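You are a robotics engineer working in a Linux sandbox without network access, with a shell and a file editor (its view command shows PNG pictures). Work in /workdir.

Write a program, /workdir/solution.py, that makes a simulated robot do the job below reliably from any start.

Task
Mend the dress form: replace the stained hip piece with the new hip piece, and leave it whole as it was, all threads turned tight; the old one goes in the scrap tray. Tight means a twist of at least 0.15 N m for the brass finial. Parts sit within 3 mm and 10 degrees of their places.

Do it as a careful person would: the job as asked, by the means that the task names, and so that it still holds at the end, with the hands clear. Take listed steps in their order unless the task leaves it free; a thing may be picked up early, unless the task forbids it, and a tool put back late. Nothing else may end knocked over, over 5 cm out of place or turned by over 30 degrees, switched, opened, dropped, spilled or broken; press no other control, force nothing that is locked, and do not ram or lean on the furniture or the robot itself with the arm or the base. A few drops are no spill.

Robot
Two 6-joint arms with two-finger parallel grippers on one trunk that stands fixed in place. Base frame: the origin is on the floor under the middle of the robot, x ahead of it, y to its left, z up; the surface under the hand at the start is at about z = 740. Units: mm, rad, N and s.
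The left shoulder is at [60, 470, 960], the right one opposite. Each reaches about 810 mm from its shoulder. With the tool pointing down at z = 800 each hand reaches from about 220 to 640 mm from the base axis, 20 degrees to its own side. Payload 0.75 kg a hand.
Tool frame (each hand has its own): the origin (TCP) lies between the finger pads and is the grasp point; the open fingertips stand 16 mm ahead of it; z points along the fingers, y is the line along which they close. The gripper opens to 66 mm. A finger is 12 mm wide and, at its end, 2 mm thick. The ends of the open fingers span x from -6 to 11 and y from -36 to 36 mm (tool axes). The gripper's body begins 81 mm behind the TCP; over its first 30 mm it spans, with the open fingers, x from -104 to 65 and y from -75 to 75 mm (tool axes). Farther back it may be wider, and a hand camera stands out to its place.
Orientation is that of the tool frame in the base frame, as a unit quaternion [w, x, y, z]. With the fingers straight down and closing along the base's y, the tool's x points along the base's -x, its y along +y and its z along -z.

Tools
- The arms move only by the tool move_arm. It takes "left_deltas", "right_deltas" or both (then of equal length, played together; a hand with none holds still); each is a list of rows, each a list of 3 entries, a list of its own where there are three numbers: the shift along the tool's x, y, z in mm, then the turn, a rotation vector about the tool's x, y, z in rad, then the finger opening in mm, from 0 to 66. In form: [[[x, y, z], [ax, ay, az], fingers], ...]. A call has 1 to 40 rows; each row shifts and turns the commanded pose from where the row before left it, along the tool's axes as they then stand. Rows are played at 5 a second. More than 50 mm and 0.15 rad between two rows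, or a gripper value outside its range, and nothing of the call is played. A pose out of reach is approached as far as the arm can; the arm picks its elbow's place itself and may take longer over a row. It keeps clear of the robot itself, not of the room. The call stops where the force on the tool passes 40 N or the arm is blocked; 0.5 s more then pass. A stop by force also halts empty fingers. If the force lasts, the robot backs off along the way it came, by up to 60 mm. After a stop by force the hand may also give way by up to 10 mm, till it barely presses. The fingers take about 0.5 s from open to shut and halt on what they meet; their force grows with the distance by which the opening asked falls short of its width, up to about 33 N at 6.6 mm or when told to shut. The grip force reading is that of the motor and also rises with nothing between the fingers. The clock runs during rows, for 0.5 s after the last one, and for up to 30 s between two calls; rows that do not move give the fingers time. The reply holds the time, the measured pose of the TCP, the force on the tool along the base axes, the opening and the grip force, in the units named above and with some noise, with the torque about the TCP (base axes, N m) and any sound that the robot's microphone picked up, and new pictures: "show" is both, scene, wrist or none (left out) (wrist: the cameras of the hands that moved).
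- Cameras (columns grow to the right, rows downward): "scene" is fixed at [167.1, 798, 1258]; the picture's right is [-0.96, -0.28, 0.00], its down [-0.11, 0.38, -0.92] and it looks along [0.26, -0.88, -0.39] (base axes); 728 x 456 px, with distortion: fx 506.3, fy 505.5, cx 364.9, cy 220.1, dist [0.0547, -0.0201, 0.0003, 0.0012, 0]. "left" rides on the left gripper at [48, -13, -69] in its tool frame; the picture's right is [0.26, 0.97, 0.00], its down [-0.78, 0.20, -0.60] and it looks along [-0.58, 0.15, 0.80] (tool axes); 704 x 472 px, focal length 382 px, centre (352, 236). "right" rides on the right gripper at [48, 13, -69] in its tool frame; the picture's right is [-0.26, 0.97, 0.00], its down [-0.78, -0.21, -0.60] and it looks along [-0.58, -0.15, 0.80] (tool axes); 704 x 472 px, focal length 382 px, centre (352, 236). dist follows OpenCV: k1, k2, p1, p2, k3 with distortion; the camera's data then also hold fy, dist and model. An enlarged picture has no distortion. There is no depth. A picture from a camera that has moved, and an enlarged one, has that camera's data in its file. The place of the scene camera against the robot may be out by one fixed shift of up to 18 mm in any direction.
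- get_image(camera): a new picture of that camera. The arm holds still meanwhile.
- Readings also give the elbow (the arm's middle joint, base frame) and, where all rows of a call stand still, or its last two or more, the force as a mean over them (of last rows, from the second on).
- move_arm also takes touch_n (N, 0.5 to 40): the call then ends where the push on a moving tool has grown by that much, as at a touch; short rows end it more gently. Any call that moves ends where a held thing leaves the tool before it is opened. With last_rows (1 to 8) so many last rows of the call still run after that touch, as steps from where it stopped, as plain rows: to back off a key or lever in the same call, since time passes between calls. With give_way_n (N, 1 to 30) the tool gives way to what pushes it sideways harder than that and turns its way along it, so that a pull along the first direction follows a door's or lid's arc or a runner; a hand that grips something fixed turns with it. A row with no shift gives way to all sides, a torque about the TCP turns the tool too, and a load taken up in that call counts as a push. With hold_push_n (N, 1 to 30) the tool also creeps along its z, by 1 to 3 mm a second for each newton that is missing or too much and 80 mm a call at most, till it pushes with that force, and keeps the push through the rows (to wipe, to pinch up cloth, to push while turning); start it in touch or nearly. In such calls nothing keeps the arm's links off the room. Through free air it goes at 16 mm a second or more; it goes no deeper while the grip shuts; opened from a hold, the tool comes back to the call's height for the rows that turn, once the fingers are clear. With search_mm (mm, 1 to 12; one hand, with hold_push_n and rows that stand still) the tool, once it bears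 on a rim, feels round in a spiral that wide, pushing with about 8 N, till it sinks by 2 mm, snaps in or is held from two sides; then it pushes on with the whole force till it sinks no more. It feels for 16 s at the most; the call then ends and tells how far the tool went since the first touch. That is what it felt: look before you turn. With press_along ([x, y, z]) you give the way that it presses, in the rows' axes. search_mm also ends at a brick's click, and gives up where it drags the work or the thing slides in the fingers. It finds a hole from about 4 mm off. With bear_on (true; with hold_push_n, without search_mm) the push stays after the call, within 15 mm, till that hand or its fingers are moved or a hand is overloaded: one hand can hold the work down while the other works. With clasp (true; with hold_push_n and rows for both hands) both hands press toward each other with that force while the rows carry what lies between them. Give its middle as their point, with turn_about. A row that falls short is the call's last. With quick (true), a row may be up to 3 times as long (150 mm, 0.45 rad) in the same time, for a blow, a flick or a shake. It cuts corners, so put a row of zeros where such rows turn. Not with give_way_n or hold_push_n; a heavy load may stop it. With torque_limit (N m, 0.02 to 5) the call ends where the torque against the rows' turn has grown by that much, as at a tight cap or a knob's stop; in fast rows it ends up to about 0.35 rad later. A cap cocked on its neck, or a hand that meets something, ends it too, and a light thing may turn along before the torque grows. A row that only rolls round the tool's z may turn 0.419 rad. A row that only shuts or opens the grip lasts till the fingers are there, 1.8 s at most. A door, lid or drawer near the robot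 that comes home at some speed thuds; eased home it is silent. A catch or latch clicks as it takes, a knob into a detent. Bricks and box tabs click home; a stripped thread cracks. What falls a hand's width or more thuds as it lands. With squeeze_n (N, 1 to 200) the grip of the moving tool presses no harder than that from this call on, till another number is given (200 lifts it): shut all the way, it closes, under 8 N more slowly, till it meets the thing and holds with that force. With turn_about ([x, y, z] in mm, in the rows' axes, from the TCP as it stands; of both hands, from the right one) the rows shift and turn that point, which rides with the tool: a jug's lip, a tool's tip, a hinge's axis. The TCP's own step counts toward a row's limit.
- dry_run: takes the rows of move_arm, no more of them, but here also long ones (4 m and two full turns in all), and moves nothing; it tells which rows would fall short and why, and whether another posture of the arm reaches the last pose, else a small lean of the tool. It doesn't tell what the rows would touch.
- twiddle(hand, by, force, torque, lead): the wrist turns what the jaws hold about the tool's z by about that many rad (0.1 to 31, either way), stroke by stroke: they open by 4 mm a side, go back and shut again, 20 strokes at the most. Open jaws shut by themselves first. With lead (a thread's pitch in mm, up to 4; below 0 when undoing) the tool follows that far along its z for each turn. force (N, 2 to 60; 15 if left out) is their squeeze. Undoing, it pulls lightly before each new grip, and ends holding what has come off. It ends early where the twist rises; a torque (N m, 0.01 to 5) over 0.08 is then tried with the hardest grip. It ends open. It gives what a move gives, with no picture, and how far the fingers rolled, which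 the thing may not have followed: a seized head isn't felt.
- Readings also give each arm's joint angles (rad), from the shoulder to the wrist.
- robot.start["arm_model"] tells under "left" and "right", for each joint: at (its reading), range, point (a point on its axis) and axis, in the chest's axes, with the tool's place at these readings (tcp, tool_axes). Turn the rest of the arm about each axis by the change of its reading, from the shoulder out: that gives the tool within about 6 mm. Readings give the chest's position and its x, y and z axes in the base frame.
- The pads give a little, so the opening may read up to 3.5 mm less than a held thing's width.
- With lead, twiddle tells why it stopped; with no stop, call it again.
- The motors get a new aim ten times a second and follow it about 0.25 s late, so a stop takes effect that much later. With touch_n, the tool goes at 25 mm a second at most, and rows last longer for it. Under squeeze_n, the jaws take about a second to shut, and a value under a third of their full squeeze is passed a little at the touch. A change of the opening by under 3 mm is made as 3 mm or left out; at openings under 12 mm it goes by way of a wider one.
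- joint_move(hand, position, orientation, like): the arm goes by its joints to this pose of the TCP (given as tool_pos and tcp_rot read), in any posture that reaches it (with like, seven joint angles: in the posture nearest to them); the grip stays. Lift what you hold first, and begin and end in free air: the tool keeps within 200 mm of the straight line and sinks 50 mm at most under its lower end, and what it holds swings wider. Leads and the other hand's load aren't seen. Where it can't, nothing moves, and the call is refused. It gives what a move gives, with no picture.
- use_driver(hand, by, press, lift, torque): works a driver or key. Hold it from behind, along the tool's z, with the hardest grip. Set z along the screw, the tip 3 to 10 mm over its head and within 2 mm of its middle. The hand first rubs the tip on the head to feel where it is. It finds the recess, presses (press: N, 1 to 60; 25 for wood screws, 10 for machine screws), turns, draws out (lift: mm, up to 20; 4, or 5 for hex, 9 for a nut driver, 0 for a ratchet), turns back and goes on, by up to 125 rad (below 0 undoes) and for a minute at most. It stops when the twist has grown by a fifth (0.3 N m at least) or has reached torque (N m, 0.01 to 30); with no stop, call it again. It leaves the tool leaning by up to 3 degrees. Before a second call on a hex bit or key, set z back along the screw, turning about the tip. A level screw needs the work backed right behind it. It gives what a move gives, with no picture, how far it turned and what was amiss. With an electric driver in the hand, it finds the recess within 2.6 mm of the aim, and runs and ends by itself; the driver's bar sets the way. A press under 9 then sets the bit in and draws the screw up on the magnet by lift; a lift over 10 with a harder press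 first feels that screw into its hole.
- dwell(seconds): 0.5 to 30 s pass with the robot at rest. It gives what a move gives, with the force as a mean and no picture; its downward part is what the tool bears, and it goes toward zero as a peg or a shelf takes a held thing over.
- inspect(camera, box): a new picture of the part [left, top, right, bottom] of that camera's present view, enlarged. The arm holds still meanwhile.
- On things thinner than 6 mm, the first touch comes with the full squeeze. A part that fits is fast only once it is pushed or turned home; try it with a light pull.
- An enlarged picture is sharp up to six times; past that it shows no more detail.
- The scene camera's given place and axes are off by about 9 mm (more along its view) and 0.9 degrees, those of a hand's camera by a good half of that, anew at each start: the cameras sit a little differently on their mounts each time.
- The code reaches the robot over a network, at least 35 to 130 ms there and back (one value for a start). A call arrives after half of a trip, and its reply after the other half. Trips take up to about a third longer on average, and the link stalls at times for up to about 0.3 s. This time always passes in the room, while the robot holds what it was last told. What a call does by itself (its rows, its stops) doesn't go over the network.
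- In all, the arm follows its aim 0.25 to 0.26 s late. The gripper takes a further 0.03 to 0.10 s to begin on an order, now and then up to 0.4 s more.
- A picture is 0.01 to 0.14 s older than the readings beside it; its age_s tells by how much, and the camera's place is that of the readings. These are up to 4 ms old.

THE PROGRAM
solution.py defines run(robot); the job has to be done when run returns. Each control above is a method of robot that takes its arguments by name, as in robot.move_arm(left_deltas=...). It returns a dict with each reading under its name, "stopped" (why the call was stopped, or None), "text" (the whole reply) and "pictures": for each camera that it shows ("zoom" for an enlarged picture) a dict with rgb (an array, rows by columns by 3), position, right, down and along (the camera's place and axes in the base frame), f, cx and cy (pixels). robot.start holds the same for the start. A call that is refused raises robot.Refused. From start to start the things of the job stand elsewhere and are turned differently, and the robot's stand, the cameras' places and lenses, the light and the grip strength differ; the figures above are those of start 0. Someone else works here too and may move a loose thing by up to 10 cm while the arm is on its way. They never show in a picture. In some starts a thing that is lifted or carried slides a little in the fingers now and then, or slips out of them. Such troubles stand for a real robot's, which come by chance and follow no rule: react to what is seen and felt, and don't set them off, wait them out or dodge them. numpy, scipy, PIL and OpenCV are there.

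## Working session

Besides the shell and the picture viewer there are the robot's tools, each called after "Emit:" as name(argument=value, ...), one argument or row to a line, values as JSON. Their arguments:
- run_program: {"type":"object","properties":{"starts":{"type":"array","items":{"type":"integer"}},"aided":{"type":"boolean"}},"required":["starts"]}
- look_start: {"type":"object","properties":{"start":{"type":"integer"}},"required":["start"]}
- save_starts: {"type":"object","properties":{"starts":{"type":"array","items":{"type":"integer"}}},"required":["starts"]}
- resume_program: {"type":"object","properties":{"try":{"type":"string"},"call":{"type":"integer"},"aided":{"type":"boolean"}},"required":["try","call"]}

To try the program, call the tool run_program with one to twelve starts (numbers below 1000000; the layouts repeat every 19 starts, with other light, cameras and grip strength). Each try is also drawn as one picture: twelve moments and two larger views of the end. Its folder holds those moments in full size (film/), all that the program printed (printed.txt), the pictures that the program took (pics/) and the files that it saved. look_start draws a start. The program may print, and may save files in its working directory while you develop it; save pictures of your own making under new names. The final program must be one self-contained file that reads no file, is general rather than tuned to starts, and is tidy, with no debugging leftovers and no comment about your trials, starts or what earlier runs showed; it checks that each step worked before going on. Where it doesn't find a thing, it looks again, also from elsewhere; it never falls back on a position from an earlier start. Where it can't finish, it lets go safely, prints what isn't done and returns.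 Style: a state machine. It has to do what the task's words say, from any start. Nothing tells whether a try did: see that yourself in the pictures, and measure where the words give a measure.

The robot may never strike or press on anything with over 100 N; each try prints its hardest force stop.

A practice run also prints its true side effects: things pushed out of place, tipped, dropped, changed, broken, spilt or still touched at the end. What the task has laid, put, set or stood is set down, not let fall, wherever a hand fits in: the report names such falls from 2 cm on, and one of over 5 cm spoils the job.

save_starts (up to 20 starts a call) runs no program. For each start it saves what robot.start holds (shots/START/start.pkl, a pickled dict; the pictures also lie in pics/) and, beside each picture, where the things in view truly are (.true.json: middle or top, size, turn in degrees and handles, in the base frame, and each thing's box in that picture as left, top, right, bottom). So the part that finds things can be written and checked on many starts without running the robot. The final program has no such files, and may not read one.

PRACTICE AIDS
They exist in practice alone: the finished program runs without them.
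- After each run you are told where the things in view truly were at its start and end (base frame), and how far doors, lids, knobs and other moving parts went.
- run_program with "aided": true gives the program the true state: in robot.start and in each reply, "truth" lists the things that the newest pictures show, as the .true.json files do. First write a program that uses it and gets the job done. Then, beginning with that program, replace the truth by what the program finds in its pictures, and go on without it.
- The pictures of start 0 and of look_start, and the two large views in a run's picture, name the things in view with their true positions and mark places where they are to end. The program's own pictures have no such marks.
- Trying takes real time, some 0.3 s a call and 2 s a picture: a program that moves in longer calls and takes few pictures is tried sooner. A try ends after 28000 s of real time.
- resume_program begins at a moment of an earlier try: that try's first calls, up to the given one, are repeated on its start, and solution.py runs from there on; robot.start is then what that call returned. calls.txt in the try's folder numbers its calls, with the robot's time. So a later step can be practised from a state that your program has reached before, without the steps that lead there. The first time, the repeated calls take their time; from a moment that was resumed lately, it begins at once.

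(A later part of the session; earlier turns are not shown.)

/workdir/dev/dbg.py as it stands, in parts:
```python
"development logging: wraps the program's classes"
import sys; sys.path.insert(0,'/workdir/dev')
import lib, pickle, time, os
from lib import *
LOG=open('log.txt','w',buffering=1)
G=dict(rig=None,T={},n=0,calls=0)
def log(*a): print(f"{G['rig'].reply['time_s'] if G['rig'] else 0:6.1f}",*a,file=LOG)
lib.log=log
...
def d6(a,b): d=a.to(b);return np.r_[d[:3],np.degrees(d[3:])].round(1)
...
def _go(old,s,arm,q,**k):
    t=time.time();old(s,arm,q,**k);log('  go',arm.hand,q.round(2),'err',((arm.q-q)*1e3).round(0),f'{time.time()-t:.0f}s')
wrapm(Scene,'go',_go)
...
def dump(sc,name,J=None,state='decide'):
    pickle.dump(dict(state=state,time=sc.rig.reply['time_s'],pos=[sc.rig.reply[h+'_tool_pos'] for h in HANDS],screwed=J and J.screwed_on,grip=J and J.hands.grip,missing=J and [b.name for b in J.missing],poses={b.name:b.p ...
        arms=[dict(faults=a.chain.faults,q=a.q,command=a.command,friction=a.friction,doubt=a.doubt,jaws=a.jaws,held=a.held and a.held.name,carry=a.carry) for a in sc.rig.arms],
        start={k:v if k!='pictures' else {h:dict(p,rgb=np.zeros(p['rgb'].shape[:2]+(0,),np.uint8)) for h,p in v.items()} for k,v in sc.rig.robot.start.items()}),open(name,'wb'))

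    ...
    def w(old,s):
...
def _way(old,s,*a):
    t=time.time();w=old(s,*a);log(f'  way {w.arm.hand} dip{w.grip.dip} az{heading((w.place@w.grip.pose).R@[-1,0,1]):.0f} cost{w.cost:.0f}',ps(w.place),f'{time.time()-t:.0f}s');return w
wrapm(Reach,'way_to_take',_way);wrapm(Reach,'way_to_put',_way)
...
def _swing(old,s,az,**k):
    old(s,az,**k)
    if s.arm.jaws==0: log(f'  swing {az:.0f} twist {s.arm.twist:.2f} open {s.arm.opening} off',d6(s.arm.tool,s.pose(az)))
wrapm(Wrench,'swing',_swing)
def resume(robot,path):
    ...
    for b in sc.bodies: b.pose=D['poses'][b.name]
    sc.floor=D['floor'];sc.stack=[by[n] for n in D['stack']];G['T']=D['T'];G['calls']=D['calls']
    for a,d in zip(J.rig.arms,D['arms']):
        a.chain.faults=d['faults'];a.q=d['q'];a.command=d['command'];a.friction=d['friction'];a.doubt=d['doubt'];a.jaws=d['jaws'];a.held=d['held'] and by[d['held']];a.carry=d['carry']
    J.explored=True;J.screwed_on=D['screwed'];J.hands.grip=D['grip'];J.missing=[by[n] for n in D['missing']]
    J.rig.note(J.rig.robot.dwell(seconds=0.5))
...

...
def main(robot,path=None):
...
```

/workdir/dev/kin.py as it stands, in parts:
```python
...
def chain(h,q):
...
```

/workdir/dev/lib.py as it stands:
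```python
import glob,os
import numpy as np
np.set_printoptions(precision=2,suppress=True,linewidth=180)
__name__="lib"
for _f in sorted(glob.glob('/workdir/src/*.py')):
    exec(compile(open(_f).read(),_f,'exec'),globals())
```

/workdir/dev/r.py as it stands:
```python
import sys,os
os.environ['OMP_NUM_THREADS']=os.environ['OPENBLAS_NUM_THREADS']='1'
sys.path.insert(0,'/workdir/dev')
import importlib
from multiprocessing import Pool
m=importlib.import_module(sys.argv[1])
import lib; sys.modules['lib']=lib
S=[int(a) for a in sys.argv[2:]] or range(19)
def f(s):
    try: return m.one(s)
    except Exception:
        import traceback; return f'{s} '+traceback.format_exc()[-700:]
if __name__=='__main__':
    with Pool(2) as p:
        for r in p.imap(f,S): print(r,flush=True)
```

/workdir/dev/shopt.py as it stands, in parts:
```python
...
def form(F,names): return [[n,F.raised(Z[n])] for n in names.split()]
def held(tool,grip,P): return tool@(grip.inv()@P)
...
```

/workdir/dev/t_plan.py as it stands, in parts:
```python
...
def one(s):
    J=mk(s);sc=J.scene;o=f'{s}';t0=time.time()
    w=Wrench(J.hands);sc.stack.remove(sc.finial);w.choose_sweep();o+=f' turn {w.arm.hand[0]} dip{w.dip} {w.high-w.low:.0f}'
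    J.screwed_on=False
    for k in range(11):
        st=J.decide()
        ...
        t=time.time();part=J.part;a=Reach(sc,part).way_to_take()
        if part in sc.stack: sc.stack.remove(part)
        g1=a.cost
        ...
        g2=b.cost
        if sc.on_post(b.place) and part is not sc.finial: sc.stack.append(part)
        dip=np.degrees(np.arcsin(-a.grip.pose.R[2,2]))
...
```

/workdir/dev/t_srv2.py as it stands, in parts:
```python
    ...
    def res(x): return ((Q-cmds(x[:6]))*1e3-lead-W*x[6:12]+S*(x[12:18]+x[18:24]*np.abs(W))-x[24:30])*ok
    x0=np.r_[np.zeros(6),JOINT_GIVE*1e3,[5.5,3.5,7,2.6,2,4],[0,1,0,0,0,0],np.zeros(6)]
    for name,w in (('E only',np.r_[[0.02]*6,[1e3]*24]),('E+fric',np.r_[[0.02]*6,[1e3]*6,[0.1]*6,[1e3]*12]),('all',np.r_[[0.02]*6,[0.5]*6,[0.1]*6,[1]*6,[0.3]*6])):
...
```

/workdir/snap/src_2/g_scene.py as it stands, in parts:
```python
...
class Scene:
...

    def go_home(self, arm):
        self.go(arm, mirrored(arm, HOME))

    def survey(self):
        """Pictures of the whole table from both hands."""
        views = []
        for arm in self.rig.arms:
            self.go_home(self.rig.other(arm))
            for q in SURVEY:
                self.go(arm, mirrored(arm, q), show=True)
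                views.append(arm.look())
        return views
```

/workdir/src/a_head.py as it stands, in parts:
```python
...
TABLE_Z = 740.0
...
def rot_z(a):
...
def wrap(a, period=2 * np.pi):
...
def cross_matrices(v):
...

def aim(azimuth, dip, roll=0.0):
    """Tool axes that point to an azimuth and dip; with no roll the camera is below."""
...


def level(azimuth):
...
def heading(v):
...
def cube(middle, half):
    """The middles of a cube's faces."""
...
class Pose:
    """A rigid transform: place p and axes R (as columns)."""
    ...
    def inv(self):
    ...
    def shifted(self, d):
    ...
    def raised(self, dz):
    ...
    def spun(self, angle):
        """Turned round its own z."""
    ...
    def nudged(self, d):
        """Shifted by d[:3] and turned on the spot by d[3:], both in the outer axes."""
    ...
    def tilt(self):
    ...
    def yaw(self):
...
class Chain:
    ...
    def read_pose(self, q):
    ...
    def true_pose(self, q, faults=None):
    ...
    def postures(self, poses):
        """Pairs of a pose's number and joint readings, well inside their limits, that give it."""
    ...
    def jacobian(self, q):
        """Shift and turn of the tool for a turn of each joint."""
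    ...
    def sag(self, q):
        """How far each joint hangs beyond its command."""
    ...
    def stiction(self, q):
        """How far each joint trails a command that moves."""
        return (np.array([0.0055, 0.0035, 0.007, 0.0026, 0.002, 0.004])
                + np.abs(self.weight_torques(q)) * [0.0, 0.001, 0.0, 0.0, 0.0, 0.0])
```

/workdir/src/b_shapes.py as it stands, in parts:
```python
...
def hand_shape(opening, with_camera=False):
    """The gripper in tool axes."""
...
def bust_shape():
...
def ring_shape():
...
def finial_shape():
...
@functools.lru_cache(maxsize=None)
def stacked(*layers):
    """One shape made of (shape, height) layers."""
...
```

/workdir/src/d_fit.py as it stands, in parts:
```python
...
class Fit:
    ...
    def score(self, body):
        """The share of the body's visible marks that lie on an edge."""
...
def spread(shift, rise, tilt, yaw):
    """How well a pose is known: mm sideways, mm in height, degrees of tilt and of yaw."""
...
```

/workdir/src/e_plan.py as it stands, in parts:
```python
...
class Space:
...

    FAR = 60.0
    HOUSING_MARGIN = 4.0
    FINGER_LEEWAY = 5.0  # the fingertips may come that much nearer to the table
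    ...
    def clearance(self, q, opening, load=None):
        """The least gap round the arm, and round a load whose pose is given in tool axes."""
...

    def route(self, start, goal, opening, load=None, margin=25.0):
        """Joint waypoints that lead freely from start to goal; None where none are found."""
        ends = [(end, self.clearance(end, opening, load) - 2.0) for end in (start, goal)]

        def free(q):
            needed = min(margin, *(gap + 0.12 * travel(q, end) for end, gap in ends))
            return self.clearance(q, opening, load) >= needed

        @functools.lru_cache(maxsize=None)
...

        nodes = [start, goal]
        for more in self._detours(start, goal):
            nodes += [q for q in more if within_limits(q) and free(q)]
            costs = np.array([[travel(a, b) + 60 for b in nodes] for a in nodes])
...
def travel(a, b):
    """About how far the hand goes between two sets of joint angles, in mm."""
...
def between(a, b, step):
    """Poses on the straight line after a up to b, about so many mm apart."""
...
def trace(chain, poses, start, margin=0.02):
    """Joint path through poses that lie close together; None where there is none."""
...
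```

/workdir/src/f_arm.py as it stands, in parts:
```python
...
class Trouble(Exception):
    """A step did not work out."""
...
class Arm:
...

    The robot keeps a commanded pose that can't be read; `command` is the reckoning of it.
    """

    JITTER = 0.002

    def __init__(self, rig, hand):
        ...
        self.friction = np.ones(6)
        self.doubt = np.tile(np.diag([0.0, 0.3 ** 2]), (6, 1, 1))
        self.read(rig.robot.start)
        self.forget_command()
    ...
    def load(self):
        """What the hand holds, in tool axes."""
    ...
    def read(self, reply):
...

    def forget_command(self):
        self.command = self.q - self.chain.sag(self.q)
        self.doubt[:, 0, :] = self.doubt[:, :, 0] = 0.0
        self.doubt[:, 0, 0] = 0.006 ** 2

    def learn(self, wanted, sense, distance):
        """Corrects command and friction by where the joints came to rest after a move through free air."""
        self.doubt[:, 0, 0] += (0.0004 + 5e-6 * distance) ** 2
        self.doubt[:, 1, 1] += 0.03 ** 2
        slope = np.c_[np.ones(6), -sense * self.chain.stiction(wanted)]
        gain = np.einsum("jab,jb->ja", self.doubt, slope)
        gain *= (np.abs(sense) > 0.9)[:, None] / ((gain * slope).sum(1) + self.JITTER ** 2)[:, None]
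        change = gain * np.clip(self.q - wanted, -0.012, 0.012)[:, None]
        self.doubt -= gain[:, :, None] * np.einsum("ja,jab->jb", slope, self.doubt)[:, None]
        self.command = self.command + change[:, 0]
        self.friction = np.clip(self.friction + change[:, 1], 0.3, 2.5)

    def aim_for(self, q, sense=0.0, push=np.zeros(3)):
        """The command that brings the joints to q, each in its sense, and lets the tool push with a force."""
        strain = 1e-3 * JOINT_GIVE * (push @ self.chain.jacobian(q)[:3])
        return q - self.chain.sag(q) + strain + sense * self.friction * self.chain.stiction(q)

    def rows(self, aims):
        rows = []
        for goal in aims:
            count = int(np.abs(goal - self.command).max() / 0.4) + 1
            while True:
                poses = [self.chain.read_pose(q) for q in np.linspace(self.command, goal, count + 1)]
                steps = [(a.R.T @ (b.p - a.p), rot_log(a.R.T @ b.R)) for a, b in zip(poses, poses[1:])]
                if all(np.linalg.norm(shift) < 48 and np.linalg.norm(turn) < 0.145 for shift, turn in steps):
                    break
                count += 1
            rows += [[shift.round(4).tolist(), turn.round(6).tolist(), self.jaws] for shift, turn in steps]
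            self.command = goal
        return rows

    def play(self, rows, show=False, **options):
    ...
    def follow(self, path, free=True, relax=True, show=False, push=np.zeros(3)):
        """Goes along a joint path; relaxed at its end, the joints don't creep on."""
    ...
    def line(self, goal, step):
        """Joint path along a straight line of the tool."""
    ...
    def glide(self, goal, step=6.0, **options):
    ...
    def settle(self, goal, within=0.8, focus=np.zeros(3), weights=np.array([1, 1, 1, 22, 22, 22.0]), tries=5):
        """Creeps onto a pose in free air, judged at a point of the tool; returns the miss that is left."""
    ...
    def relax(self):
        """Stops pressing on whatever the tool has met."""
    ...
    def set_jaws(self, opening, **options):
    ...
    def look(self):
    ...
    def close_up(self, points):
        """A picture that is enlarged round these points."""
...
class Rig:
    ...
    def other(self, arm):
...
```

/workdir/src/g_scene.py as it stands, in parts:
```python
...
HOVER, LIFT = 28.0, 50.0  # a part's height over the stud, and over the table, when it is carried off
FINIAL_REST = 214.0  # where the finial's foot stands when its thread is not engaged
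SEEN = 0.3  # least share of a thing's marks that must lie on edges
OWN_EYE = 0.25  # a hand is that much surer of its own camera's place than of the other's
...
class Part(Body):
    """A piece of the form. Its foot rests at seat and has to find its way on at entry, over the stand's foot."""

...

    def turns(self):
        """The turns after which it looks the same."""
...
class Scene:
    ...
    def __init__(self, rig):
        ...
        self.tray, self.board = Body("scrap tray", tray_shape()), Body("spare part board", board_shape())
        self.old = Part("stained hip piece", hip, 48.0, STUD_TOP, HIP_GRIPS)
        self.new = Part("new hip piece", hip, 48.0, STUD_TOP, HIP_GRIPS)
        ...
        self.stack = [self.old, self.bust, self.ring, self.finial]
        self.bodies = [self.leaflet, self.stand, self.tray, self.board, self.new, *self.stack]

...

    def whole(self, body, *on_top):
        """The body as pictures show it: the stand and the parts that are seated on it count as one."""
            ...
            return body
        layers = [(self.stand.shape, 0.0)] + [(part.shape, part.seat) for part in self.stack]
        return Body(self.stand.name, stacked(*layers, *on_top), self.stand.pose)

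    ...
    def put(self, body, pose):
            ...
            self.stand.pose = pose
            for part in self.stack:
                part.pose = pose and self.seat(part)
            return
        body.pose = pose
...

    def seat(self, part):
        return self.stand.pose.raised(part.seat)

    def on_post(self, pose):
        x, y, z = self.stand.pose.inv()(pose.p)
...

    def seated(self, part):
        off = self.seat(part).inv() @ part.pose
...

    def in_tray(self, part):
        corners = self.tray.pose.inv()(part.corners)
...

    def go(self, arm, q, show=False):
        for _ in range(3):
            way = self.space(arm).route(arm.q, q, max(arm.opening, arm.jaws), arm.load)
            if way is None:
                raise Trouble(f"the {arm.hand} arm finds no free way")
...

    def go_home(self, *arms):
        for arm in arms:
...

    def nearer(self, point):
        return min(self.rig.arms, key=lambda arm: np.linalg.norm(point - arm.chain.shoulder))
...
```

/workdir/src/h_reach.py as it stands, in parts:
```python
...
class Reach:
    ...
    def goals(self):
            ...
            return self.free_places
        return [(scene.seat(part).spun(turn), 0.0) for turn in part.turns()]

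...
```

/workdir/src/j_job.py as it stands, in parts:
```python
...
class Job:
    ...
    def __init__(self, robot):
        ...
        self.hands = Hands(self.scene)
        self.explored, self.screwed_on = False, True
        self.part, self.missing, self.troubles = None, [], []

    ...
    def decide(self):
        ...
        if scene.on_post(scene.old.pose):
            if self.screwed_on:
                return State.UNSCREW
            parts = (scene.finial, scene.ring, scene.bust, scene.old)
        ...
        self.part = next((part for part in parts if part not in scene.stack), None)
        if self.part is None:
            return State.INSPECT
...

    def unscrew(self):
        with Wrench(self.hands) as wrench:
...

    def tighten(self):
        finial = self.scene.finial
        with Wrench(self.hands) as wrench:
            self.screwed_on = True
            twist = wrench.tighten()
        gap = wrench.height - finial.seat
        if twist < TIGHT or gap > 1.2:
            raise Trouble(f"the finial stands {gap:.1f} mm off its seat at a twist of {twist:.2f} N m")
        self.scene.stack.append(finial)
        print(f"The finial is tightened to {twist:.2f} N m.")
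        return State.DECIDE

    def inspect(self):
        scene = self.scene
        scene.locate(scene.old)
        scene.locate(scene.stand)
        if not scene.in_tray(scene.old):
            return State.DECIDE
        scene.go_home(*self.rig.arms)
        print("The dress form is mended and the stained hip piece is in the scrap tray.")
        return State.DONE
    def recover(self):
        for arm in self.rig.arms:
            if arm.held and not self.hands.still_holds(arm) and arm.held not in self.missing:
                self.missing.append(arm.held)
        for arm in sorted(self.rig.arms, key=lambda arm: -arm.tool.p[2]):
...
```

```bash
cd /workdir && python3 - <<'EOF'
def edit(p,*pairs):
    s=open(p).read()
    for a,b in pairs:
        if isinstance(a,tuple):
            i=s.index(a[0]);j=s.index(a[1],i) if a[1] else len(s);s=s[:i]+b+s[j:]
        else:
            assert a in s,(p,a);s=s.replace(a,b)
    open(p,'w').write(s)
open('/workdir/dev/ed.py','w').write('''def edit(p,*pairs):
    p='/workdir/'+p;s=open(p).read()
    for a,b in pairs:
        if isinstance(a,tuple):
            i=s.index(a[0]);j=s.index(a[1],i) if a[1] else len(s);s=s[:i]+b+s[j:]
        else:
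            assert a in s,(p,a);s=s.replace(a,b)
    open(p,'w').write(s)
''')
edit('src/a_head.py',(("        return (np.array([0.0055, 0.0035",None),"        return np.array([0.005, 0.0017, 0.0013, 0.0026, 0.002, 0.0048]) + 0.62 * np.abs(self.sag(q))\n"),
('''def aim(azimuth''','''def lever(p):
    """Turns a small shift and turn about the origin into the same about p."""
    return np.block([[np.eye(3), -cross_matrices(p)], [np.zeros((3, 3)), np.eye(3)]])


def aim(azimuth'''))
edit('src/f_arm.py',
('''    The robot keeps a commanded pose that can't be read; `command` is the reckoning of it.
    """

    JITTER = 0.002
''','''    The robot keeps a commanded pose that can't be read. It is reckoned as the pose of the
    joint angles `command`, moved by `drift`; a Kalman filter finds the drift and the friction.
    """

    JITTER, POSE_JITTER = 0.002, np.array([0.5, 0.5, 1.0, 0.003, 0.003, 0.003])
'''),
("        self.doubt = np.tile(np.diag([0.0, 0.3 ** 2]), (6, 1, 1))\n","        self.doubt = np.diag([0.0] * 6 + [0.25 ** 2] * 6)\n"),
(("    def forget_command(self):","    def aim_for("),'''    def forget_command(self):
        self.command, self.drift = self.q - self.chain.sag(self.q), Pose()
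        self.doubt[:6] = self.doubt[:, :6] = 0.0
        self.add_doubt(5 * self.POSE_JITTER)

    def add_doubt(self, at_tool):
        to_origin = lever(-self.tool.p)
        self.doubt[:6, :6] += (to_origin * at_tool ** 2) @ to_origin.T

    def learn(self, wanted, sense, distance):
        """Corrects drift and friction by where the joints came to rest after a move through free air."""
        J, trail = self.chain.jacobian(wanted), self.chain.stiction(wanted)
        miss = J @ (self.q - wanted)
        self.add_doubt((0.08 + distance / 2000) * self.POSE_JITTER + 0.05 * np.abs(miss))
        slope = np.c_[lever(self.tool.p), -J * sense * trail]
        noise = np.diag(self.POSE_JITTER ** 2) + (J * (self.JITTER ** 2 + ((1 - np.abs(sense)) * trail) ** 2)) @ J.T
        gain = self.doubt @ slope.T @ np.linalg.inv(slope @ self.doubt @ slope.T + noise)
        change = gain @ miss
        self.doubt -= gain @ slope @ self.doubt
        self.drift = Pose().nudged(change[:6]) @ self.drift
        self.friction = np.clip(self.friction + change[6:], 0.3, 2.5)

'''),
('''                poses = [self.chain.read_pose(q) for q in np.linspace(self.command, goal, count + 1)]
''','''                poses = [self.chain.read_pose(q) for q in np.linspace(self.command, goal, count + 1)]
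                poses = [self.drift @ pose for pose in poses[:-1]] + poses[-1:]
'''),
("            self.command = goal\n","            self.command, self.drift = goal, Pose()\n"),
("            count = int(np.abs(goal - self.command).max() / 0.4) + 1\n            while True:\n","            for count in range(int(np.abs(goal - self.command).max() / 0.4) + 1, 60):\n"),
("                    break\n                count += 1\n","                    break\n"),
)
edit('src/f_arm.py',("                poses = [self.drift @ pose for pose in poses[:-1]] + poses[-1:]\n","                poses[0] = self.drift @ poses[0]\n"))
edit('src/e_plan.py',
('''        ends = [(end, self.clearance(end, opening, load) - 2.0) for end in (start, goal)]

        def free(q):
            needed = min(margin, *(gap + 0.12 * travel(q, end) for end, gap in ends))
            return self.clearance(q, opening, load) >= needed
''','''        def room(q):
            tool = self.chain.true_pose(q)
            corners = [tool(hand_shape(round(opening), True).corners)] + ([tool(load.corners)] if load else [])
            return np.array([self.clearance(q, opening, load), min(c[:, 2].min() for c in corners) - TABLE_Z])

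        def free(q):
            near_ends = [gaps + np.array([0.12, 0.2]) * travel(q, end) for end, gaps in ends]
            return (room(q) >= np.min([(self.MARGIN, self.ALTITUDE), *near_ends], axis=0)).all()
'''),
("        nodes = [start, goal]\n","        nodes = [start, goal]\n        ends = [(end, room(end) - 2.0) for end in nodes]\n"),
("def route(self, start, goal, opening, load=None, margin=25.0):","def route(self, start, goal, opening, load=None):"),
("    FAR = 60.0\n","    FAR, MARGIN, ALTITUDE = 60.0, 25.0, 105.0  # on its way the hand stays that high, over any loose part\n"))
edit('src/g_scene.py',
(('    """A piece of the form. Its foot','    def turns(self):'),'''    """A piece of the form, with heights of its foot over the stand's.

    It has to find its way on at entry, slides down to rest, and belongs at seat.
    """

    def __init__(self, name, shape, grips, entry, rest, seat=None):
        super().__init__(name, shape)
        self.grips, self.entry, self.rest, self.seat = grips, entry, rest, seat or rest

'''),
("FINIAL_REST = 214.0  # where the finial's foot stands when its thread is not engaged\n",""),
(('        self.old = Part(','        self.bodies = '),'''        self.old = Part("stained hip piece", hip, HIP_GRIPS, STUD_TOP, 48.0)
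        self.new = Part("new hip piece", hip, HIP_GRIPS, STUD_TOP, 48.0)
        self.bust = Part("bust piece", bust_shape(), BUST_GRIPS, STUD_TOP, 110.0)
        self.ring = Part("neck ring", ring_shape(), RING_GRIPS, POST_TOP, 198.0)
        self.finial = Part("finial", finial_shape(), FINIAL_GRIPS, STUD_TOP, 214.0, 208.0)
        self.stack = {part: part.seat for part in (self.old, self.bust, self.ring, self.finial)}
'''),
("def whole(self, body, *on_top):","def whole(self, body):"),
("[(part.shape, part.seat) for part in self.stack]","[(part.shape, round(2 * z) / 2) for part, z in self.stack.items()]"),
("stacked(*layers, *on_top)","stacked(*layers)"),
('''            for part in self.stack:
                part.pose = pose and self.seat(part)
''','''            for part, z in self.stack.items():
                part.pose = pose and pose.raised(z)
'''),
(("    def seat(self, part):","    def on_post("),""),
(("    def seated(self, part):","    def in_tray("),'''    def mount(self, part):
        """Counts a part to the form if it sits on it as it should."""
        off = self.stand.pose.inv() @ part.pose
        turned = abs(wrap(off.yaw(), part.shape.period)) if part.shape.period else 0.0
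        if (np.hypot(*off.p[:2]) < 2.6 and part.seat - 2.2 < off.p[2] < part.rest + 2.2
                and off.tilt() < 7 and turned < np.radians(9)):
            self.stack[part] = np.clip(off.p[2], part.seat, part.rest)
            self.put(self.stand, self.stand.pose)

'''),
(("    def go_home(self, *arms):","    def nearer("),'''    def go_home(self, arm):
        """If the way is barred, the other arm goes first."""
        for mover in (arm, self.rig.other(arm), arm):
            home = mirrored(mover, HOME)
            if travel(mover.q, home) > 20 and self.route(mover, home):
                self.go(mover, home)
            if travel(arm.q, mirrored(arm, HOME)) <= 20:
                return
        raise Trouble(f"the {arm.hand} arm can't get out of the way")

'''),
('''    def go(self, arm, q, show=False):
        for _ in range(3):
            way = self.space(arm).route(arm.q, q, max(arm.opening, arm.jaws), arm.load)
''','''    def route(self, arm, q):
        return self.space(arm).route(arm.q, q, max(arm.opening, arm.jaws), arm.load)

    def go(self, arm, q, show=False):
        for _ in range(3):
            way = self.route(arm, q)
'''),
)
edit('src/h_reach.py',("scene.seat(part).spun(turn)","scene.stand.pose.raised(part.rest).spun(turn)"))
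EOF
cd dev && python3 t_srv2.py 2>/dev/null | grep -E "E only|E\+fric"
```

```text
030_start7 E only rms [2.98 3.5  6.4  4.63 4.8  5.1 ] xyz [0.85 0.66 1.67]
030_start7 E+fric rms [2.35 2.99 4.66 4.16 4.67 4.86] xyz [0.59 0.64 1.5 ]
030_start4 E only rms [2.53 3.47 5.52 3.79 4.56 3.77] xyz [0.7  0.63 1.36]
030_start4 E+fric rms [2.24 3.03 5.1  3.49 4.49 3.54] xyz [0.62 0.55 1.3 ]
```

```bash
cd /workdir/dev && sed -i 's/lead=np.array(\[c.stiction(r\[.q.\])\*r/lead=np.array([(np.array([0.0055,0.0035,0.007,0.0026,0.002,0.004])+np.abs(r["w"])*[0,.001,0,0,0,0])*r/; s/\[5.5,3.5,7,2.6,2,4\],\[0,1,0,0,0,0\]/[5,1.7,1.3,2.6,2,4.8],620*JOINT_GIVE/' t_srv2.py && python3 t_srv2.py 2>/dev/null | grep -E "E only|E\+fric"
cd /workdir && cat > src/i_hands.py <<'EOF'


# ---------------------------------------------------------- handling parts

class Hands:
    """Takes parts, sets them down and threads them on the post."""

    def __init__(self, scene):
        self.scene, self.rig = scene, scene.rig
        self.grip = None

    def glance(self, arm, part, shift, turn):
        """Corrects a part's pose, or that of the form it sits on, by the arm's own camera."""
        doubt = part.doubt(shift, shift / 2, turn / 2, turn)
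        if part in self.scene.stack:
            doubt = spread(shift, shift / 4, 0.01, turn * bool(part.shape.period))
        view = arm.close_up(cube(part.middle, part.shape.radius + 8 + shift))
        self.scene.fit({part: doubt}, [view], 2 * shift, OWN_EYE)

    def take(self, part, access):
        scene, arm, grip = self.scene, access.arm, access.grip
        scene.go_home(self.rig.other(arm))
        arm.jaws = grip.opening
        scene.go(arm, access.backed)
        self.glance(arm, part, 4.0, 4.0)
        arm.settle((part.pose @ grip.pose).backed(grip.backoff), within=2.0, tries=2)
        arm.glide(part.pose @ grip.pose, step=8)
        self.glance(arm, part, 2.0, 2.0)
        arm.settle(part.pose @ grip.pose, within=1.2, focus=Grip.PAD, tries=4)
        arm.set_jaws(0, squeeze_n=grip.squeeze)
        if abs(arm.opening - grip.width) > 3 + 0.1 * grip.width:
            raise Lost(part)
        self.hold(arm, part, grip)
        self.lift(arm)
        self.check_hold(arm)

    def hold(self, arm, part, grip):
        self.scene.stack.pop(part, None)
        self.grip = grip
        arm.hold(part)

    def lift(self, arm):
        """Straight up, off the post or off the table."""
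        goal = arm.tool.raised(self.scene.rise(arm.held.pose))
        arm.glide(goal, step=5, free=False)
        if arm.tool.p[2] < goal.p[2] - 12:
            raise Trouble(f"the {arm.held.name} doesn't come up")

    def still_holds(self, arm):
        return arm.jaws == 0 and arm.opening > 0.6 * self.grip.width

    def check_hold(self, arm):
        if not self.still_holds(arm):
            raise Lost(arm.held)
        self.glance(arm, arm.held, 3.0, 7.0)

    def lower(self, arm, goal):
        """Down till the part bears on what is under it."""
        for depth in (3, 6, 9, 12):
            arm.glide(goal.raised(-depth), step=2, free=False)
            if arm.tool.p[2] > goal.p[2] - depth + 1.8:
                break
        arm.relax()

    def release(self, arm):
        arm.held = None
        arm.set_jaws(self.grip.opening)
        arm.glide(arm.tool.backed(self.grip.backoff), step=8, free=False)

    def set_down(self, access):
        scene, arm, part = self.scene, access.arm, access.arm.held
        scene.go_home(self.rig.other(arm))
        scene.go(arm, access.lifted)
        if scene.in_tray(part.at(access.place)):
            self.check_tray(self.rig.other(arm))
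        self.check_hold(arm)
        goal = access.place @ arm.carry.inv()
        arm.glide(goal.raised(7), step=6)
        arm.settle(goal.raised(7), within=2.5, tries=2)
        self.lower(arm, goal)
        self.release(arm)
        part.pose = access.place
        self.glance(arm, part, 4.0, 5.0)

    def check_tray(self, watcher):
        tray, before = self.scene.tray, self.scene.tray.corners
        views = self.scene.look_round(watcher, tray.middle, 150, 380, 35, 1)
        self.scene.fit({tray: spread(3, 0.1, 0.01, 1.5)}, views, 8)
        if np.abs(tray.corners - before).max() > 6:
            raise Trouble("the scrap tray has moved")

    def thread(self, access):
        """Puts the part on the post while the other hand's camera watches."""
        scene, arm, part = self.scene, access.arm, access.arm.held
        watcher, turn = self.rig.other(arm), (scene.stand.pose.inv() @ access.place).yaw()

        def at(height):
            return scene.stand.pose.raised(height).spun(turn) @ arm.carry.inv()

        def height():
            return part.pose.p[2] - scene.stand.pose.p[2]

        def watch():
            points = np.r_[part.corners, [scene.stand.pose([0, 0, POST_TOP - 25])]]
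            view = watcher.close_up(cube(points[:, None], 8))
            scene.fit({part: part.doubt(1.0, 1.0, 1.5, 1.5), scene.stand: spread(0.5, 0.5, 0.01, 0.3)}, [view], 4)

        def line_up(above):
            for _ in range(3):
                arm.settle(at(above), within=0.6, focus=arm.carry.p, weights=np.array([1, 1, 0.3, 25, 25, 10]), tries=4)
                watch()
                if np.linalg.norm((part.pose.p - scene.stand.pose.p)[:2]) < 0.9:
                    break

        scene.go_home(watcher)
        scene.go(arm, access.lifted)
        self.check_hold(arm)
        size = part.shape.height / 2 + 40
        views = scene.look_round(watcher, scene.stand.pose([0, 0, POST_TOP - 25 + size]), size, 190, 8, 2)
        scene.fit({part: part.doubt(3, 3, 3, 3), scene.stand: spread(4, 2, 0.01, 3)}, views, 8)
        arm.glide(at(STUD_TOP + 6), step=5)
        if part.entry < STUD_TOP:
            arm.glide(at(part.entry + 5), step=4, free=False)
        line_up(part.entry + 5)
        steps = [part.entry - 6] + [z for z in (POST_TOP - 8, 160, 120, 80) if part.rest + 5 < z < part.entry]
        misses = 0
        while steps:
            arm.glide(at(steps[0]), step=2 if steps[0] > 190 else 4, free=False)
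            if height() < steps[0] + 3.7:
                steps.pop(0)
                continue
            misses += 1
            if misses > 5:
                raise Trouble(f"the {part.name} doesn't go on the post")
            arm.glide(at(height() + 5), step=2, free=False)
            watch()
            line_up(height())
        if height() > part.rest + 8:
            arm.glide(at(part.rest + 3), step=4, free=False)
        self.lower(arm, at(part.rest))
        self.view_seat(part, watcher)
        if height() > part.rest + 2.5:
            raise Trouble(f"the {part.name} sticks on the post")
        self.release(arm)
        self.view_seat(part, watcher)
        scene.mount(part)

    def view_seat(self, part, arm):
        """Finds from the side how a part sits on what is under it."""
        scene = self.scene
        scene.stack.pop(part, None)
        views = scene.look_round(arm, part.middle - 10 * UP, part.shape.radius + 20, 190, 12, 1)
        scene.fit({part: part.doubt(1.5, 3, 2, 4), scene.stand: spread(2, 1, 0.01, 2)}, views, 6)

    def get_clear(self, arm):
        """After trouble: lifts what is still held, or opens and draws back."""
        if arm.held and self.still_holds(arm):
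            if self.scene.space(arm).clearance(arm.q, arm.opening, arm.load) < 12:
                self.lift(arm)
            return
        arm.held = None
        if arm.jaws == 0:
            arm.relax()
            arm.set_jaws(min(arm.opening + 22, OPEN) if arm.opening > 12 else 45)
        if self.scene.space(arm).clearance(arm.q, arm.opening) < 15:
            arm.glide(arm.tool.raised(4).backed(45), step=8, free=False)


# -------------------------------------------------------- turning the finial

TIGHT, TIGHTENED_TO = 0.15, 0.22
PITCH, HARDEST = 1.0, 200


class Wrench:
    """One hand steadies the stand while the other turns the finial, stroke by stroke."""

    SPREAD_JAWS, PRESS = 50.0, 13.0
    CLEAR_JAWS, WIDTH, PADS_AT, BEAR_DOWN = 38.0, 24.0, 16.5, 5.0

    def __init__(self, hands):
        self.hands, self.scene, self.finial = hands, hands.scene, hands.scene.finial
        self.arm = self.scene.nearer(self.scene.stand.pose.p)
        self.helper = self.scene.rig.other(self.arm)
        self.height = self.scene.stack[self.finial]
        self.grip, self.azimuth, self.low, self.high = None, 0.0, 0.0, 0.0
        self.anchor = self.pressed_at = None

    def __enter__(self):
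        scene, arm = self.scene, self.arm
        scene.go_home(arm)
        self.steady()
        backed = self.choose_sweep()
        arm.jaws = self.CLEAR_JAWS
        scene.go(arm, backed)
        self.measure(4.0)
        arm.settle(self.pose(self.azimuth).backed(30), within=2.0, tries=2)
        arm.glide(self.pose(self.azimuth), step=6)
        return self

    def __exit__(self, trouble, *_):
        if trouble is None:
            if not self.arm.held:
                self.swing((self.low + self.high) / 2)
                self.arm.glide(self.arm.tool.backed(30), step=8)
            self.helper.relax()
            self.helper.glide(self.helper.tool.raised(8), step=3, free=False)
            self.helper.glide(self.helper.tool.backed(70), step=8)

    def on_base(self, azimuth, dip):
        """The tool pose with both fingertips on the stand's base."""
        R = aim(azimuth, dip)
        return Pose(self.scene.stand.pose.p - 36 * level(azimuth) + 17 * UP - R @ [9, 0, 15.5], R)

    def steady(self):
        scene, helper = self.scene, self.helper
        space, options = scene.space(helper), []
        natural = heading(scene.stand.pose.p - helper.chain.shoulder)
        for off, dip in itertools.product(range(-70, 71, 10), (31, 35)):
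            above = self.on_base(natural + off, dip).raised(10)
            for _, q in helper.chain.postures([above]):
                back = trace(helper.chain, between(above, above.backed(70), 25), q, 0.06)
                gap = min(space.clearance(step, self.SPREAD_JAWS) for step in [q] + back) if back else 0
                if gap > 3:
                    cost = awkwardness(q) + awkwardness(back[-1]) + abs(off) + 15 * max(12 - gap, 0)
                    options.append((cost, natural + off, dip, back[-1]))
        if not options:
            raise Trouble("no hand can steady the stand")
        _, azimuth, dip, backed = min(options, key=lambda option: option[0])
        helper.jaws = self.SPREAD_JAWS
        scene.go(helper, backed, show=True)
        scene.fit({scene.stand: spread(4, 1, 0.01, 2)}, [helper.look()], 8)
        touching = self.on_base(azimuth, dip)
        helper.glide(touching.raised(10), step=8)
        helper.settle(touching.raised(10), within=2.0, tries=2)
        helper.glide(touching, step=3, free=False)
        helper.follow(helper.line(touching, 2), free=False, push=-self.PRESS * UP)
        self.pressed_at = scene.stand.pose.p

    def axes(self, azimuth, height):
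        return Pose(self.scene.stand.pose([0, 0, height]), rot_z(np.radians(azimuth)))

    def pose(self, azimuth):
        return self.axes(azimuth, self.height) @ self.anchor

    def choose_sweep(self):
        """Picks the grip and the azimuths between which the hand swings; returns joint angles to start from."""
        chain, space = self.arm.chain, self.scene.space(self.arm, [self.finial])
        self.azimuth = heading(self.scene.stand.pose.p - chain.shoulder)

        def posture(pose):
            found = [q for _, q in chain.postures([pose]) if q[4] > 0.3 and q[2] > 0.5 and abs(q[5]) < 1.9]
            return found[0] if found and space.clearance(found[0], self.CLEAR_JAWS) > 3 else None

        def works(grip, azimuth, *heights):
            return all(posture(self.axes(azimuth, z) @ grip.pose) is not None for z in heights)

        def limit(grip, step):
            azimuth = self.azimuth
            while works(grip, azimuth + step, self.finial.seat, STUD_TOP + 7):
                azimuth += step
            return azimuth

        grips = [Grip(self.PADS_AT, 0, dip, self.WIDTH, HARDEST, 0) for dip in (90, 80, 72, 62)]
        sweeps = [(grip, limit(grip, -10), limit(grip, 10)) for grip in grips
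                  if works(grip, self.azimuth, STUD_TOP + HOVER)]
        if not sweeps:
            raise Trouble("the finial is out of reach")
        self.grip, self.low, self.high = max(sweeps, key=lambda s: min(s[2] - s[1], 170) + 2 * s[0].dip)
        self.anchor = self.grip.pose
        return posture(self.pose(self.azimuth).backed(30))

    def measure(self, shift=2.5):
        """Finds the form, and then its axis by the finial alone, for the ring and the bust have play."""
        scene, finial = self.scene, self.finial
        view = self.arm.close_up(cube(finial.pose.p, 32))
        scene.fit({scene.stand: spread(shift, 0.3, 0.01, 1.5)}, [view], 2 * shift, OWN_EYE)
        alone = Fit({finial: spread(1, 0.3, 0.5, 0)}, [view], (), 2.0, OWN_EYE)
        if alone.score(finial) > SEEN:
            scene.put(scene.stand, scene.stand.pose.shifted((alone.pose(finial).p - finial.pose.p) * [1, 1, 0]))

    def swing(self, azimuth, **options):
        """Round the finial, or with it: then the hand follows the thread and bears down a little."""
        turning = self.arm.jaws == 0 and not self.arm.held
        if turning:
            self.height += (azimuth - self.azimuth) / 360 * PITCH
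            self.height = self.scene.stack[self.finial] = np.clip(self.height, self.finial.seat, self.finial.rest)
            self.scene.put(self.scene.stand, self.scene.stand.pose)
        count = int(abs(azimuth - self.azimuth) / 7) + 1
        poses = [self.pose(a) for a in np.linspace(self.azimuth, azimuth, count + 1)[1:]]
        path = trace(self.arm.chain, poses, self.arm.q)
        if path is None:
            raise Trouble("the hand can't swing round the finial")
        self.azimuth = azimuth
        self.arm.follow(path, free=not turning, push=-self.BEAR_DOWN * turning * UP, **options)

    def grasp(self, azimuth):
        self.swing(azimuth)
        self.measure()
        if np.linalg.norm(self.scene.stand.pose.p - self.pressed_at) > 9:
            raise Trouble("the stand has crept from under the fingers")
        self.arm.settle(self.pose(azimuth), within=1.0, focus=Grip.PAD, weights=np.array([1, 1, 0.5, 22, 22, 10]), tries=3)
        self.arm.set_jaws(0, squeeze_n=HARDEST)
        if abs(self.arm.opening - self.WIDTH) > 4:
            raise Trouble("the fingers miss the finial")
        self.anchor = self.axes(azimuth, self.height).inv() @ self.arm.tool

    def let_go(self):
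        self.arm.relax()
        self.arm.set_jaws(self.CLEAR_JAWS)
        self.anchor = self.grip.pose

    def comes_up(self):
        """A light pull tells whether the thread has let go; if so the hand now holds the finial."""
        before = self.arm.tool
        self.arm.glide(before.raised(8), step=3, free=False)
        if self.arm.tool.p[2] < before.p[2] + 3.5:
            self.arm.glide(before, step=3, free=False)
            return False
        self.finial.pose = self.arm.tool @ before.inv() @ self.finial.pose
        self.hands.hold(self.arm, self.finial, self.grip)
        return True

    def unscrew(self):
        """Turns the finial till it is free, and lifts it off."""
        for _ in range(int(14 * 360 / (self.high - self.low))):
            self.grasp(self.low)
            self.swing(self.high)
            if self.height > self.finial.rest - 0.5 and self.comes_up():
                self.height = STUD_TOP + 7
                self.arm.glide(self.pose(self.azimuth), step=3, free=False)
                self.swing((self.low + self.high) / 2)
                return self.hands.lift(self.arm)
            self.let_go()
        raise Trouble("the finial doesn't come loose")

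    def tighten(self):
        """Turns till the twist is there or the pads slip; returns the greatest twist."""
        running, peak, slipped = [], 0.0, 0.0
        for _ in range(int(14 * 360 / (self.high - self.low))):
            self.grasp(self.high)
            twist = 0.0
            while self.azimuth > self.low + 1 and peak < TIGHTENED_TO and slipped < 90:
                step = 4 if twist > 0.06 else 13 if self.height < self.finial.seat + 1.5 else 40
                self.swing(max(self.azimuth - step, self.low), relax=False)
                running.append(-self.arm.twist / np.sin(np.radians(self.grip.dip)))
                twist = running[-1] - min(np.median(running), 0.09)
                slipped = slipped + step if 0.12 < peak > twist else 0.0
                peak = max(peak, twist)
            self.let_go()
            if peak >= TIGHTENED_TO or slipped >= 90:
                break
        self.measure()
        return peak
EOF
python3 - <<'EOF'
import sys;sys.path.insert(0,'/workdir/dev')
from ed import edit
edit('src/j_job.py',
("self.explored, self.screwed_on = False, True","self.explored = self.tight = False"),
("            if self.screwed_on:\n","            if scene.finial in scene.stack:\n"),
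(("        if self.part is None:","    def unscrew("),'''        if self.part:
            return State.TAKE
        return State.INSPECT if self.tight else State.TIGHTEN

'''),
("        self.screwed_on = False\n",""),
(("    def tighten(self):","    def inspect("),'''    def tighten(self):
        scene, finial = self.scene, self.scene.finial
        with Wrench(self.hands) as wrench:
            twist = wrench.tighten()
        try:
            self.hands.view_seat(finial, wrench.helper)
        finally:
            gap = finial.pose.p[2] - scene.stand.pose.p[2] - finial.seat
            scene.stack[finial] = np.clip(finial.seat + gap, finial.seat, finial.rest)
        if twist < TIGHT or gap > 1.2:
            raise Trouble(f"the finial stands {gap:.1f} mm off its seat at a twist of {twist:.2f} N m")
        self.tight = True
        print(f"The finial is tightened to {twist:.2f} N m.")
        return State.DECIDE

'''),
("        scene.go_home(*self.rig.arms)\n","        for arm in self.rig.arms:\n            scene.go_home(arm)\n"),
)
edit('dev/dbg.py',("screwed=J and J.screwed_on","tight=J and J.tight"),("stack=[b.name for b in sc.stack]","stack={b.name:z for b,z in sc.stack.items()}"),
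("sc.stack=[by[n] for n in D['stack']]","sc.stack={by[n]:z for n,z in D['stack'].items()}"),("J.screwed_on=D['screwed']","J.tight=D['tight']"),
("doubt=a.doubt,","doubt=a.doubt,drift=a.drift,"),("a.doubt=d['doubt'];","a.doubt=d['doubt'];a.drift=d['drift'];"),
("off',d6(s.arm.tool,s.pose(az)))","off',d6(s.arm.tool,s.pose(az))[:3],'F',s.scene.rig.reply[s.arm.hand+'_force'],'H',s.helper.tool.p.round(1),s.scene.rig.reply[s.helper.hand+'_force'])"),
("q.round(2),'err',((arm.q-q)*1e3).round(0),f'{time.time()-t:.0f}s')","q.round(2),'err',d6(arm.tool,arm.chain.true_pose(q))[:3])"))
edit('dev/t_plan.py',("sc.stack.remove(sc.finial);w.choose_sweep()","w.choose_sweep();sc.stack.pop(sc.finial)"),("dip{w.dip}","dip{w.grip.dip}"),("    J.screwed_on=False\n",""),("if part in sc.stack: sc.stack.remove(part)","sc.stack.pop(part,None)"),("if sc.on_post(b.place) and part is not sc.finial: sc.stack.append(part)","if sc.on_post(b.place): sc.mount(part)"))
open('/workdir/solution.py','w').write('''import sys; sys.path.insert(0,'/workdir/dev')
from dbg import *
def run(robot):
    Job.PATIENCE=4
    main(robot)
''')
EOF
cd dev && time python3 r.py t_plan 0 5 9 16
```

```text
030_start7 E only rms [2.37 2.79 4.97 3.91 4.65 4.84] xyz [0.62 0.59 1.37]
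030_start7 E+fric rms [2.32 2.72 4.67 3.9  4.64 4.85] xyz [0.59 0.57 1.36]
030_start4 E only rms [2.35 2.86 5.11 3.69 4.36 3.59] xyz [0.62 0.56 1.28]
030_start4 E+fric rms [2.29 2.86 5.07 3.48 4.36 3.58] xyz [0.6  0.55 1.25]
0 turn l dip80 160 |fin l72 31>131 [250 -76] |nec l72 29>156 [478 456] |bus r44 35>213 [ 554 -228] |sta r28 141>29 T |new l47 216>92 P |bus r44 37>22 P |nec l72 47>26 P |fin l72 40>18 P TIGHTEN 10s
5 turn l dip72 140 |fin l72 33>155 [440 190] |nec r72 32>182 [ 554 -418] |bus r38 181>160 [ 288 -456] |sta r28 84>28 T |new l33 18>67 [250 152] |new l33 20>63 [250 152] |new l33 20>63 [250 152] |new l33 20>63 [250 152] |new l33 20>63 [250 152] |new l33 20>63 [250 152] |new l33 20>63 [250 152] TAKE 14s
9 turn l dip80 160 |fin l72 30>97 [554 266] |nec l72 29>212 [326  38] |bus l58 128>492 [554 418] |sta l20 259>73 T |new l53 107>501 P |bus l58 130>120 P |nec l72 53>17 P |fin l72 29>17 P TIGHTEN 5s
16 turn l dip72 120 |fin l72 32>73 [326  76] |nec l72 31>127 [250 190] |bus r44 175>160 [250 -38] |sta r39 349>35 T |new l55 1026>1192 P |bus r44 37>159 P |nec l72 50>27 P |fin l72 30>21 P TIGHTEN 8s
real	0m21.895s
user	0m36.135s
sys	0m0.142s
```

```bash
cd /workdir/dev && cat > /tmp/t.py <<'EOF'
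import sys; sys.path.insert(0,'/workdir/dev')
from t_plan import *
import lib
def gs(g): return f"dip{g.dip} w{g.width} az{heading(g.pose.R@[-1,0,1]):.0f}"
old=Reach.onward
def onward(s,hold,limit=np.inf):
    c,w=old(s,hold,limit)
    if s.part is s.scene.new: print('  onward',hold[0].hand,gs(hold[1]),round(c),w and (w.place.p.round(0),round(np.degrees(w.place.yaw())),round(w.cost)), [(a.hand[0],gs(g),round(v)) for (a,g),v in list(s.__dict__.get('last_holds',{}).items())[:4]])
    return c,w
Reach.onward=onward
o2=Reach.way_to_take
n=[0]
def wt(s):
    if s.part is s.scene.new:
        n[0]+=1
        if n[0]>2: sys.exit()
        print('take at',s.part.pose.p.round(0),np.degrees(s.part.pose.yaw()).round(),'stand',s.scene.stand.pose.p,np.degrees(s.scene.stand.pose.yaw()))
    return o2(s)
Reach.way_to_take=wt
print(one(int(sys.argv[1])))
EOF
python3 /tmp/t.py 5 | cut -c1-250; python3 /tmp/t.py 16 | cut -c1-250
```

```text
take at [340. 278. 748.] 50.0 stand [395.   8. 740.] -141.0
  onward left dip33 w53 az180 511 (array([288., 152., 740.]), 96, 59) [('r', 'dip28 w53 az180', 84), ('r', 'dip28 w53 az0', 84), ('r', 'dip33 w53 az180', 97), ('r', 'dip33 w53 az0', 97)]
  onward left dip28 w53 az180 501 None [('r', 'dip28 w53 az180', 84), ('r', 'dip28 w53 az0', 84), ('r', 'dip33 w53 az180', 97), ('r', 'dip33 w53 az0', 97)]
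  onward left dip39 w53 az180 492 None [('r', 'dip28 w53 az180', 84), ('r', 'dip28 w53 az0', 84), ('r', 'dip33 w53 az180', 97), ('r', 'dip33 w53 az0', 97)]
  onward left dip60 w50 az180 474 None [('r', 'dip28 w53 az180', 84), ('r', 'dip28 w53 az0', 84), ('r', 'dip33 w53 az180', 97), ('r', 'dip33 w53 az0', 97)]
  onward left dip39 w53 az0 473 None [('r', 'dip28 w53 az180', 84), ('r', 'dip28 w53 az0', 84), ('r', 'dip33 w53 az180', 97), ('r', 'dip33 w53 az0', 97)]
  onward left dip60 w50 az0 468 None [('r', 'dip28 w53 az180', 84), ('r', 'dip28 w53 az0', 84), ('r', 'dip33 w53 az180', 97), ('r', 'dip33 w53 az0', 97)]
  onward left dip75 w50 az180 464 None [('r', 'dip28 w53 az180', 84), ('r', 'dip28 w53 az0', 84), ('r', 'dip33 w53 az180', 97), ('r', 'dip33 w53 az0', 97)]
  onward left dip75 w50 az0 460 None [('r', 'dip28 w53 az180', 84), ('r', 'dip28 w53 az0', 84), ('r', 'dip33 w53 az180', 97), ('r', 'dip33 w53 az0', 97)]
  onward left dip90 w50 az180 453 None [('r', 'dip28 w53 az180', 84), ('r', 'dip28 w53 az0', 84), ('r', 'dip33 w53 az180', 97), ('r', 'dip33 w53 az0', 97)]
  onward left dip90 w50 az0 452 None [('r', 'dip28 w53 az180', 84), ('r', 'dip28 w53 az0', 84), ('r', 'dip33 w53 az180', 97), ('r', 'dip33 w53 az0', 97)]
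  onward left dip20 w46 az180 451 None [('r', 'dip28 w53 az180', 84), ('r', 'dip28 w53 az0', 84), ('r', 'dip33 w53 az180', 97), ('r', 'dip33 w53 az0', 97)]
  onward left dip47 w46 az180 443 None [('r', 'dip28 w53 az180', 84), ('r', 'dip28 w53 az0', 84), ('r', 'dip33 w53 az180', 97), ('r', 'dip33 w53 az0', 97)]
  onward left dip47 w46 az0 436 None [('r', 'dip28 w53 az180', 84), ('r', 'dip28 w53 az0', 84), ('r', 'dip33 w53 az180', 97), ('r', 'dip33 w53 az0', 97)]
  onward left dip53 w46 az180 424 None [('r', 'dip28 w53 az180', 84), ('r', 'dip28 w53 az0', 84), ('r', 'dip33 w53 az180', 97), ('r', 'dip33 w53 az0', 97)]
  onward left dip14 w46 az180 421 None [('r', 'dip28 w53 az180', 84), ('r', 'dip28 w53 az0', 84), ('r', 'dip33 w53 az180', 97), ('r', 'dip33 w53 az0', 97)]
  onward left dip53 w46 az0 417 None [('r', 'dip28 w53 az180', 84), ('r', 'dip28 w53 az0', 84), ('r', 'dip33 w53 az180', 97), ('r', 'dip33 w53 az0', 97)]
take at [427. 414. 748.] -6.0 stand [502. 101. 740.] -124.0
  onward left dip75 w50 az0 2635 (array([250., 380., 740.]), -168, 126) [('r', 'dip39 w53 az0', 349), ('r', 'dip39 w53 az180', 349), ('l', 'dip55 w59 az90', 1200), ('l', 'dip55 w59 az-90', 1200)]
  onward left dip90 w50 az0 2609 (array([250., 342., 740.]), -48, 134) [('r', 'dip39 w53 az0', 349), ('r', 'dip39 w53 az180', 349), ('l', 'dip55 w59 az90', 1200), ('l', 'dip55 w59 az-90', 1200)]
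  onward left dip90 w50 az180 2593 None [('r', 'dip39 w53 az0', 349), ('r', 'dip39 w53 az180', 349), ('l', 'dip55 w59 az90', 1200), ('l', 'dip55 w59 az-90', 1200)]
  onward left dip47 w46 az0 2590 None [('r', 'dip39 w53 az0', 349), ('r', 'dip39 w53 az180', 349), ('l', 'dip55 w59 az90', 1200), ('l', 'dip55 w59 az-90', 1200)]
  onward left dip75 w50 az180 2543 None [('r', 'dip39 w53 az0', 349), ('r', 'dip39 w53 az180', 349), ('l', 'dip55 w59 az90', 1200), ('l', 'dip55 w59 az-90', 1200)]
  onward left dip53 w46 az0 2519 None [('r', 'dip39 w53 az0', 349), ('r', 'dip39 w53 az180', 349), ('l', 'dip55 w59 az90', 1200), ('l', 'dip55 w59 az-90', 1200)]
  onward left dip60 w50 az180 2517 None [('r', 'dip39 w53 az0', 349), ('r', 'dip39 w53 az180', 349), ('l', 'dip55 w59 az90', 1200), ('l', 'dip55 w59 az-90', 1200)]
  onward left dip60 w50 az0 2509 None [('r', 'dip39 w53 az0', 349), ('r', 'dip39 w53 az180', 349), ('l', 'dip55 w59 az90', 1200), ('l', 'dip55 w59 az-90', 1200)]
  onward left dip53 w46 az180 2456 None [('r', 'dip39 w53 az0', 349), ('r', 'dip39 w53 az180', 349), ('l', 'dip55 w59 az90', 1200), ('l', 'dip55 w59 az-90', 1200)]
  onward left dip47 w46 az180 2444 None [('r', 'dip39 w53 az0', 349), ('r', 'dip39 w53 az180', 349), ('l', 'dip55 w59 az90', 1200), ('l', 'dip55 w59 az-90', 1200)]
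  onward left dip33 w59 az90 1665 None [('r', 'dip39 w53 az0', 349), ('r', 'dip39 w53 az180', 349), ('l', 'dip55 w59 az90', 1200), ('l', 'dip55 w59 az-90', 1200)]
  onward left dip33 w59 az-90 1662 None [('r', 'dip39 w53 az0', 349), ('r', 'dip39 w53 az180', 349), ('l', 'dip55 w59 az90', 1200), ('l', 'dip55 w59 az-90', 1200)]
  onward left dip55 w59 az90 1200 (array([502., 101., 788.]), -124, 1200) [('r', 'dip39 w53 az0', 349), ('r', 'dip39 w53 az180', 349), ('l', 'dip55 w59 az90', 1200), ('l', 'dip55 w59 az-90', 1200)]
  onward left dip55 w59 az-90 1198 None [('r', 'dip39 w53 az0', 349), ('r', 'dip39 w53 az180', 349), ('l', 'dip55 w59 az90', 1200), ('l', 'dip55 w59 az-90', 1200)]
  onward left dip55 w59 az90 1192 (array([502., 101., 788.]), -124, 1192) [('r', 'dip39 w53 az0', 349), ('r', 'dip39 w53 az180', 349), ('l', 'dip55 w59 az90', 1192), ('l', 'dip55 w59 az-90', 1192)]
16 turn l dip72 120 |fin l72 32>73 [326  76] |nec l72 31>127 [250 190] |bus r44 175>160 [250 -38] |sta r39 349>35 T |new l55 1026>1192 P |bus r44 37>159 P |nec l72 50>27 P |fin l72 30>21 P TIGHTEN 9sTraceback (most recent call last):
  File "/tmp/t.py", line 20, in <module>
    print(one(int(sys.argv[1])))
          ~~~^^^^^^^^^^^^^^^^^^
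  File "/workdir/dev/t_plan.py", line 28, in one
    b=Reach(sc,part).way_to_put(a.arm,a.grip);a.arm.held=None;part.pose=b.place;a.arm.q=mirrored(a.arm,HOME)
  File "/workdir/src/h_reach.py", line 134, in way_to_put
    access = self.onward(hold)[1] or self.best([hold], self.free_places)
             ~~~~~~~~~~~^^^^^^
  File "/tmp/t.py", line 8, in onward
    if s.part is s.scene.new: print('  onward',hold[0].hand,gs(hold[1]),round(c),w and (w.place.p.round(0),round(np.degrees(w.place.yaw())),round(w.cost)), [(a.hand[0],gs(g),round(v)) for (a,g),v in list(s.__dict__.get('last_holds',{}).items())[:4]])
                                                                        ~~~~~^^^
OverflowError: cannot convert float infinity to integer
```

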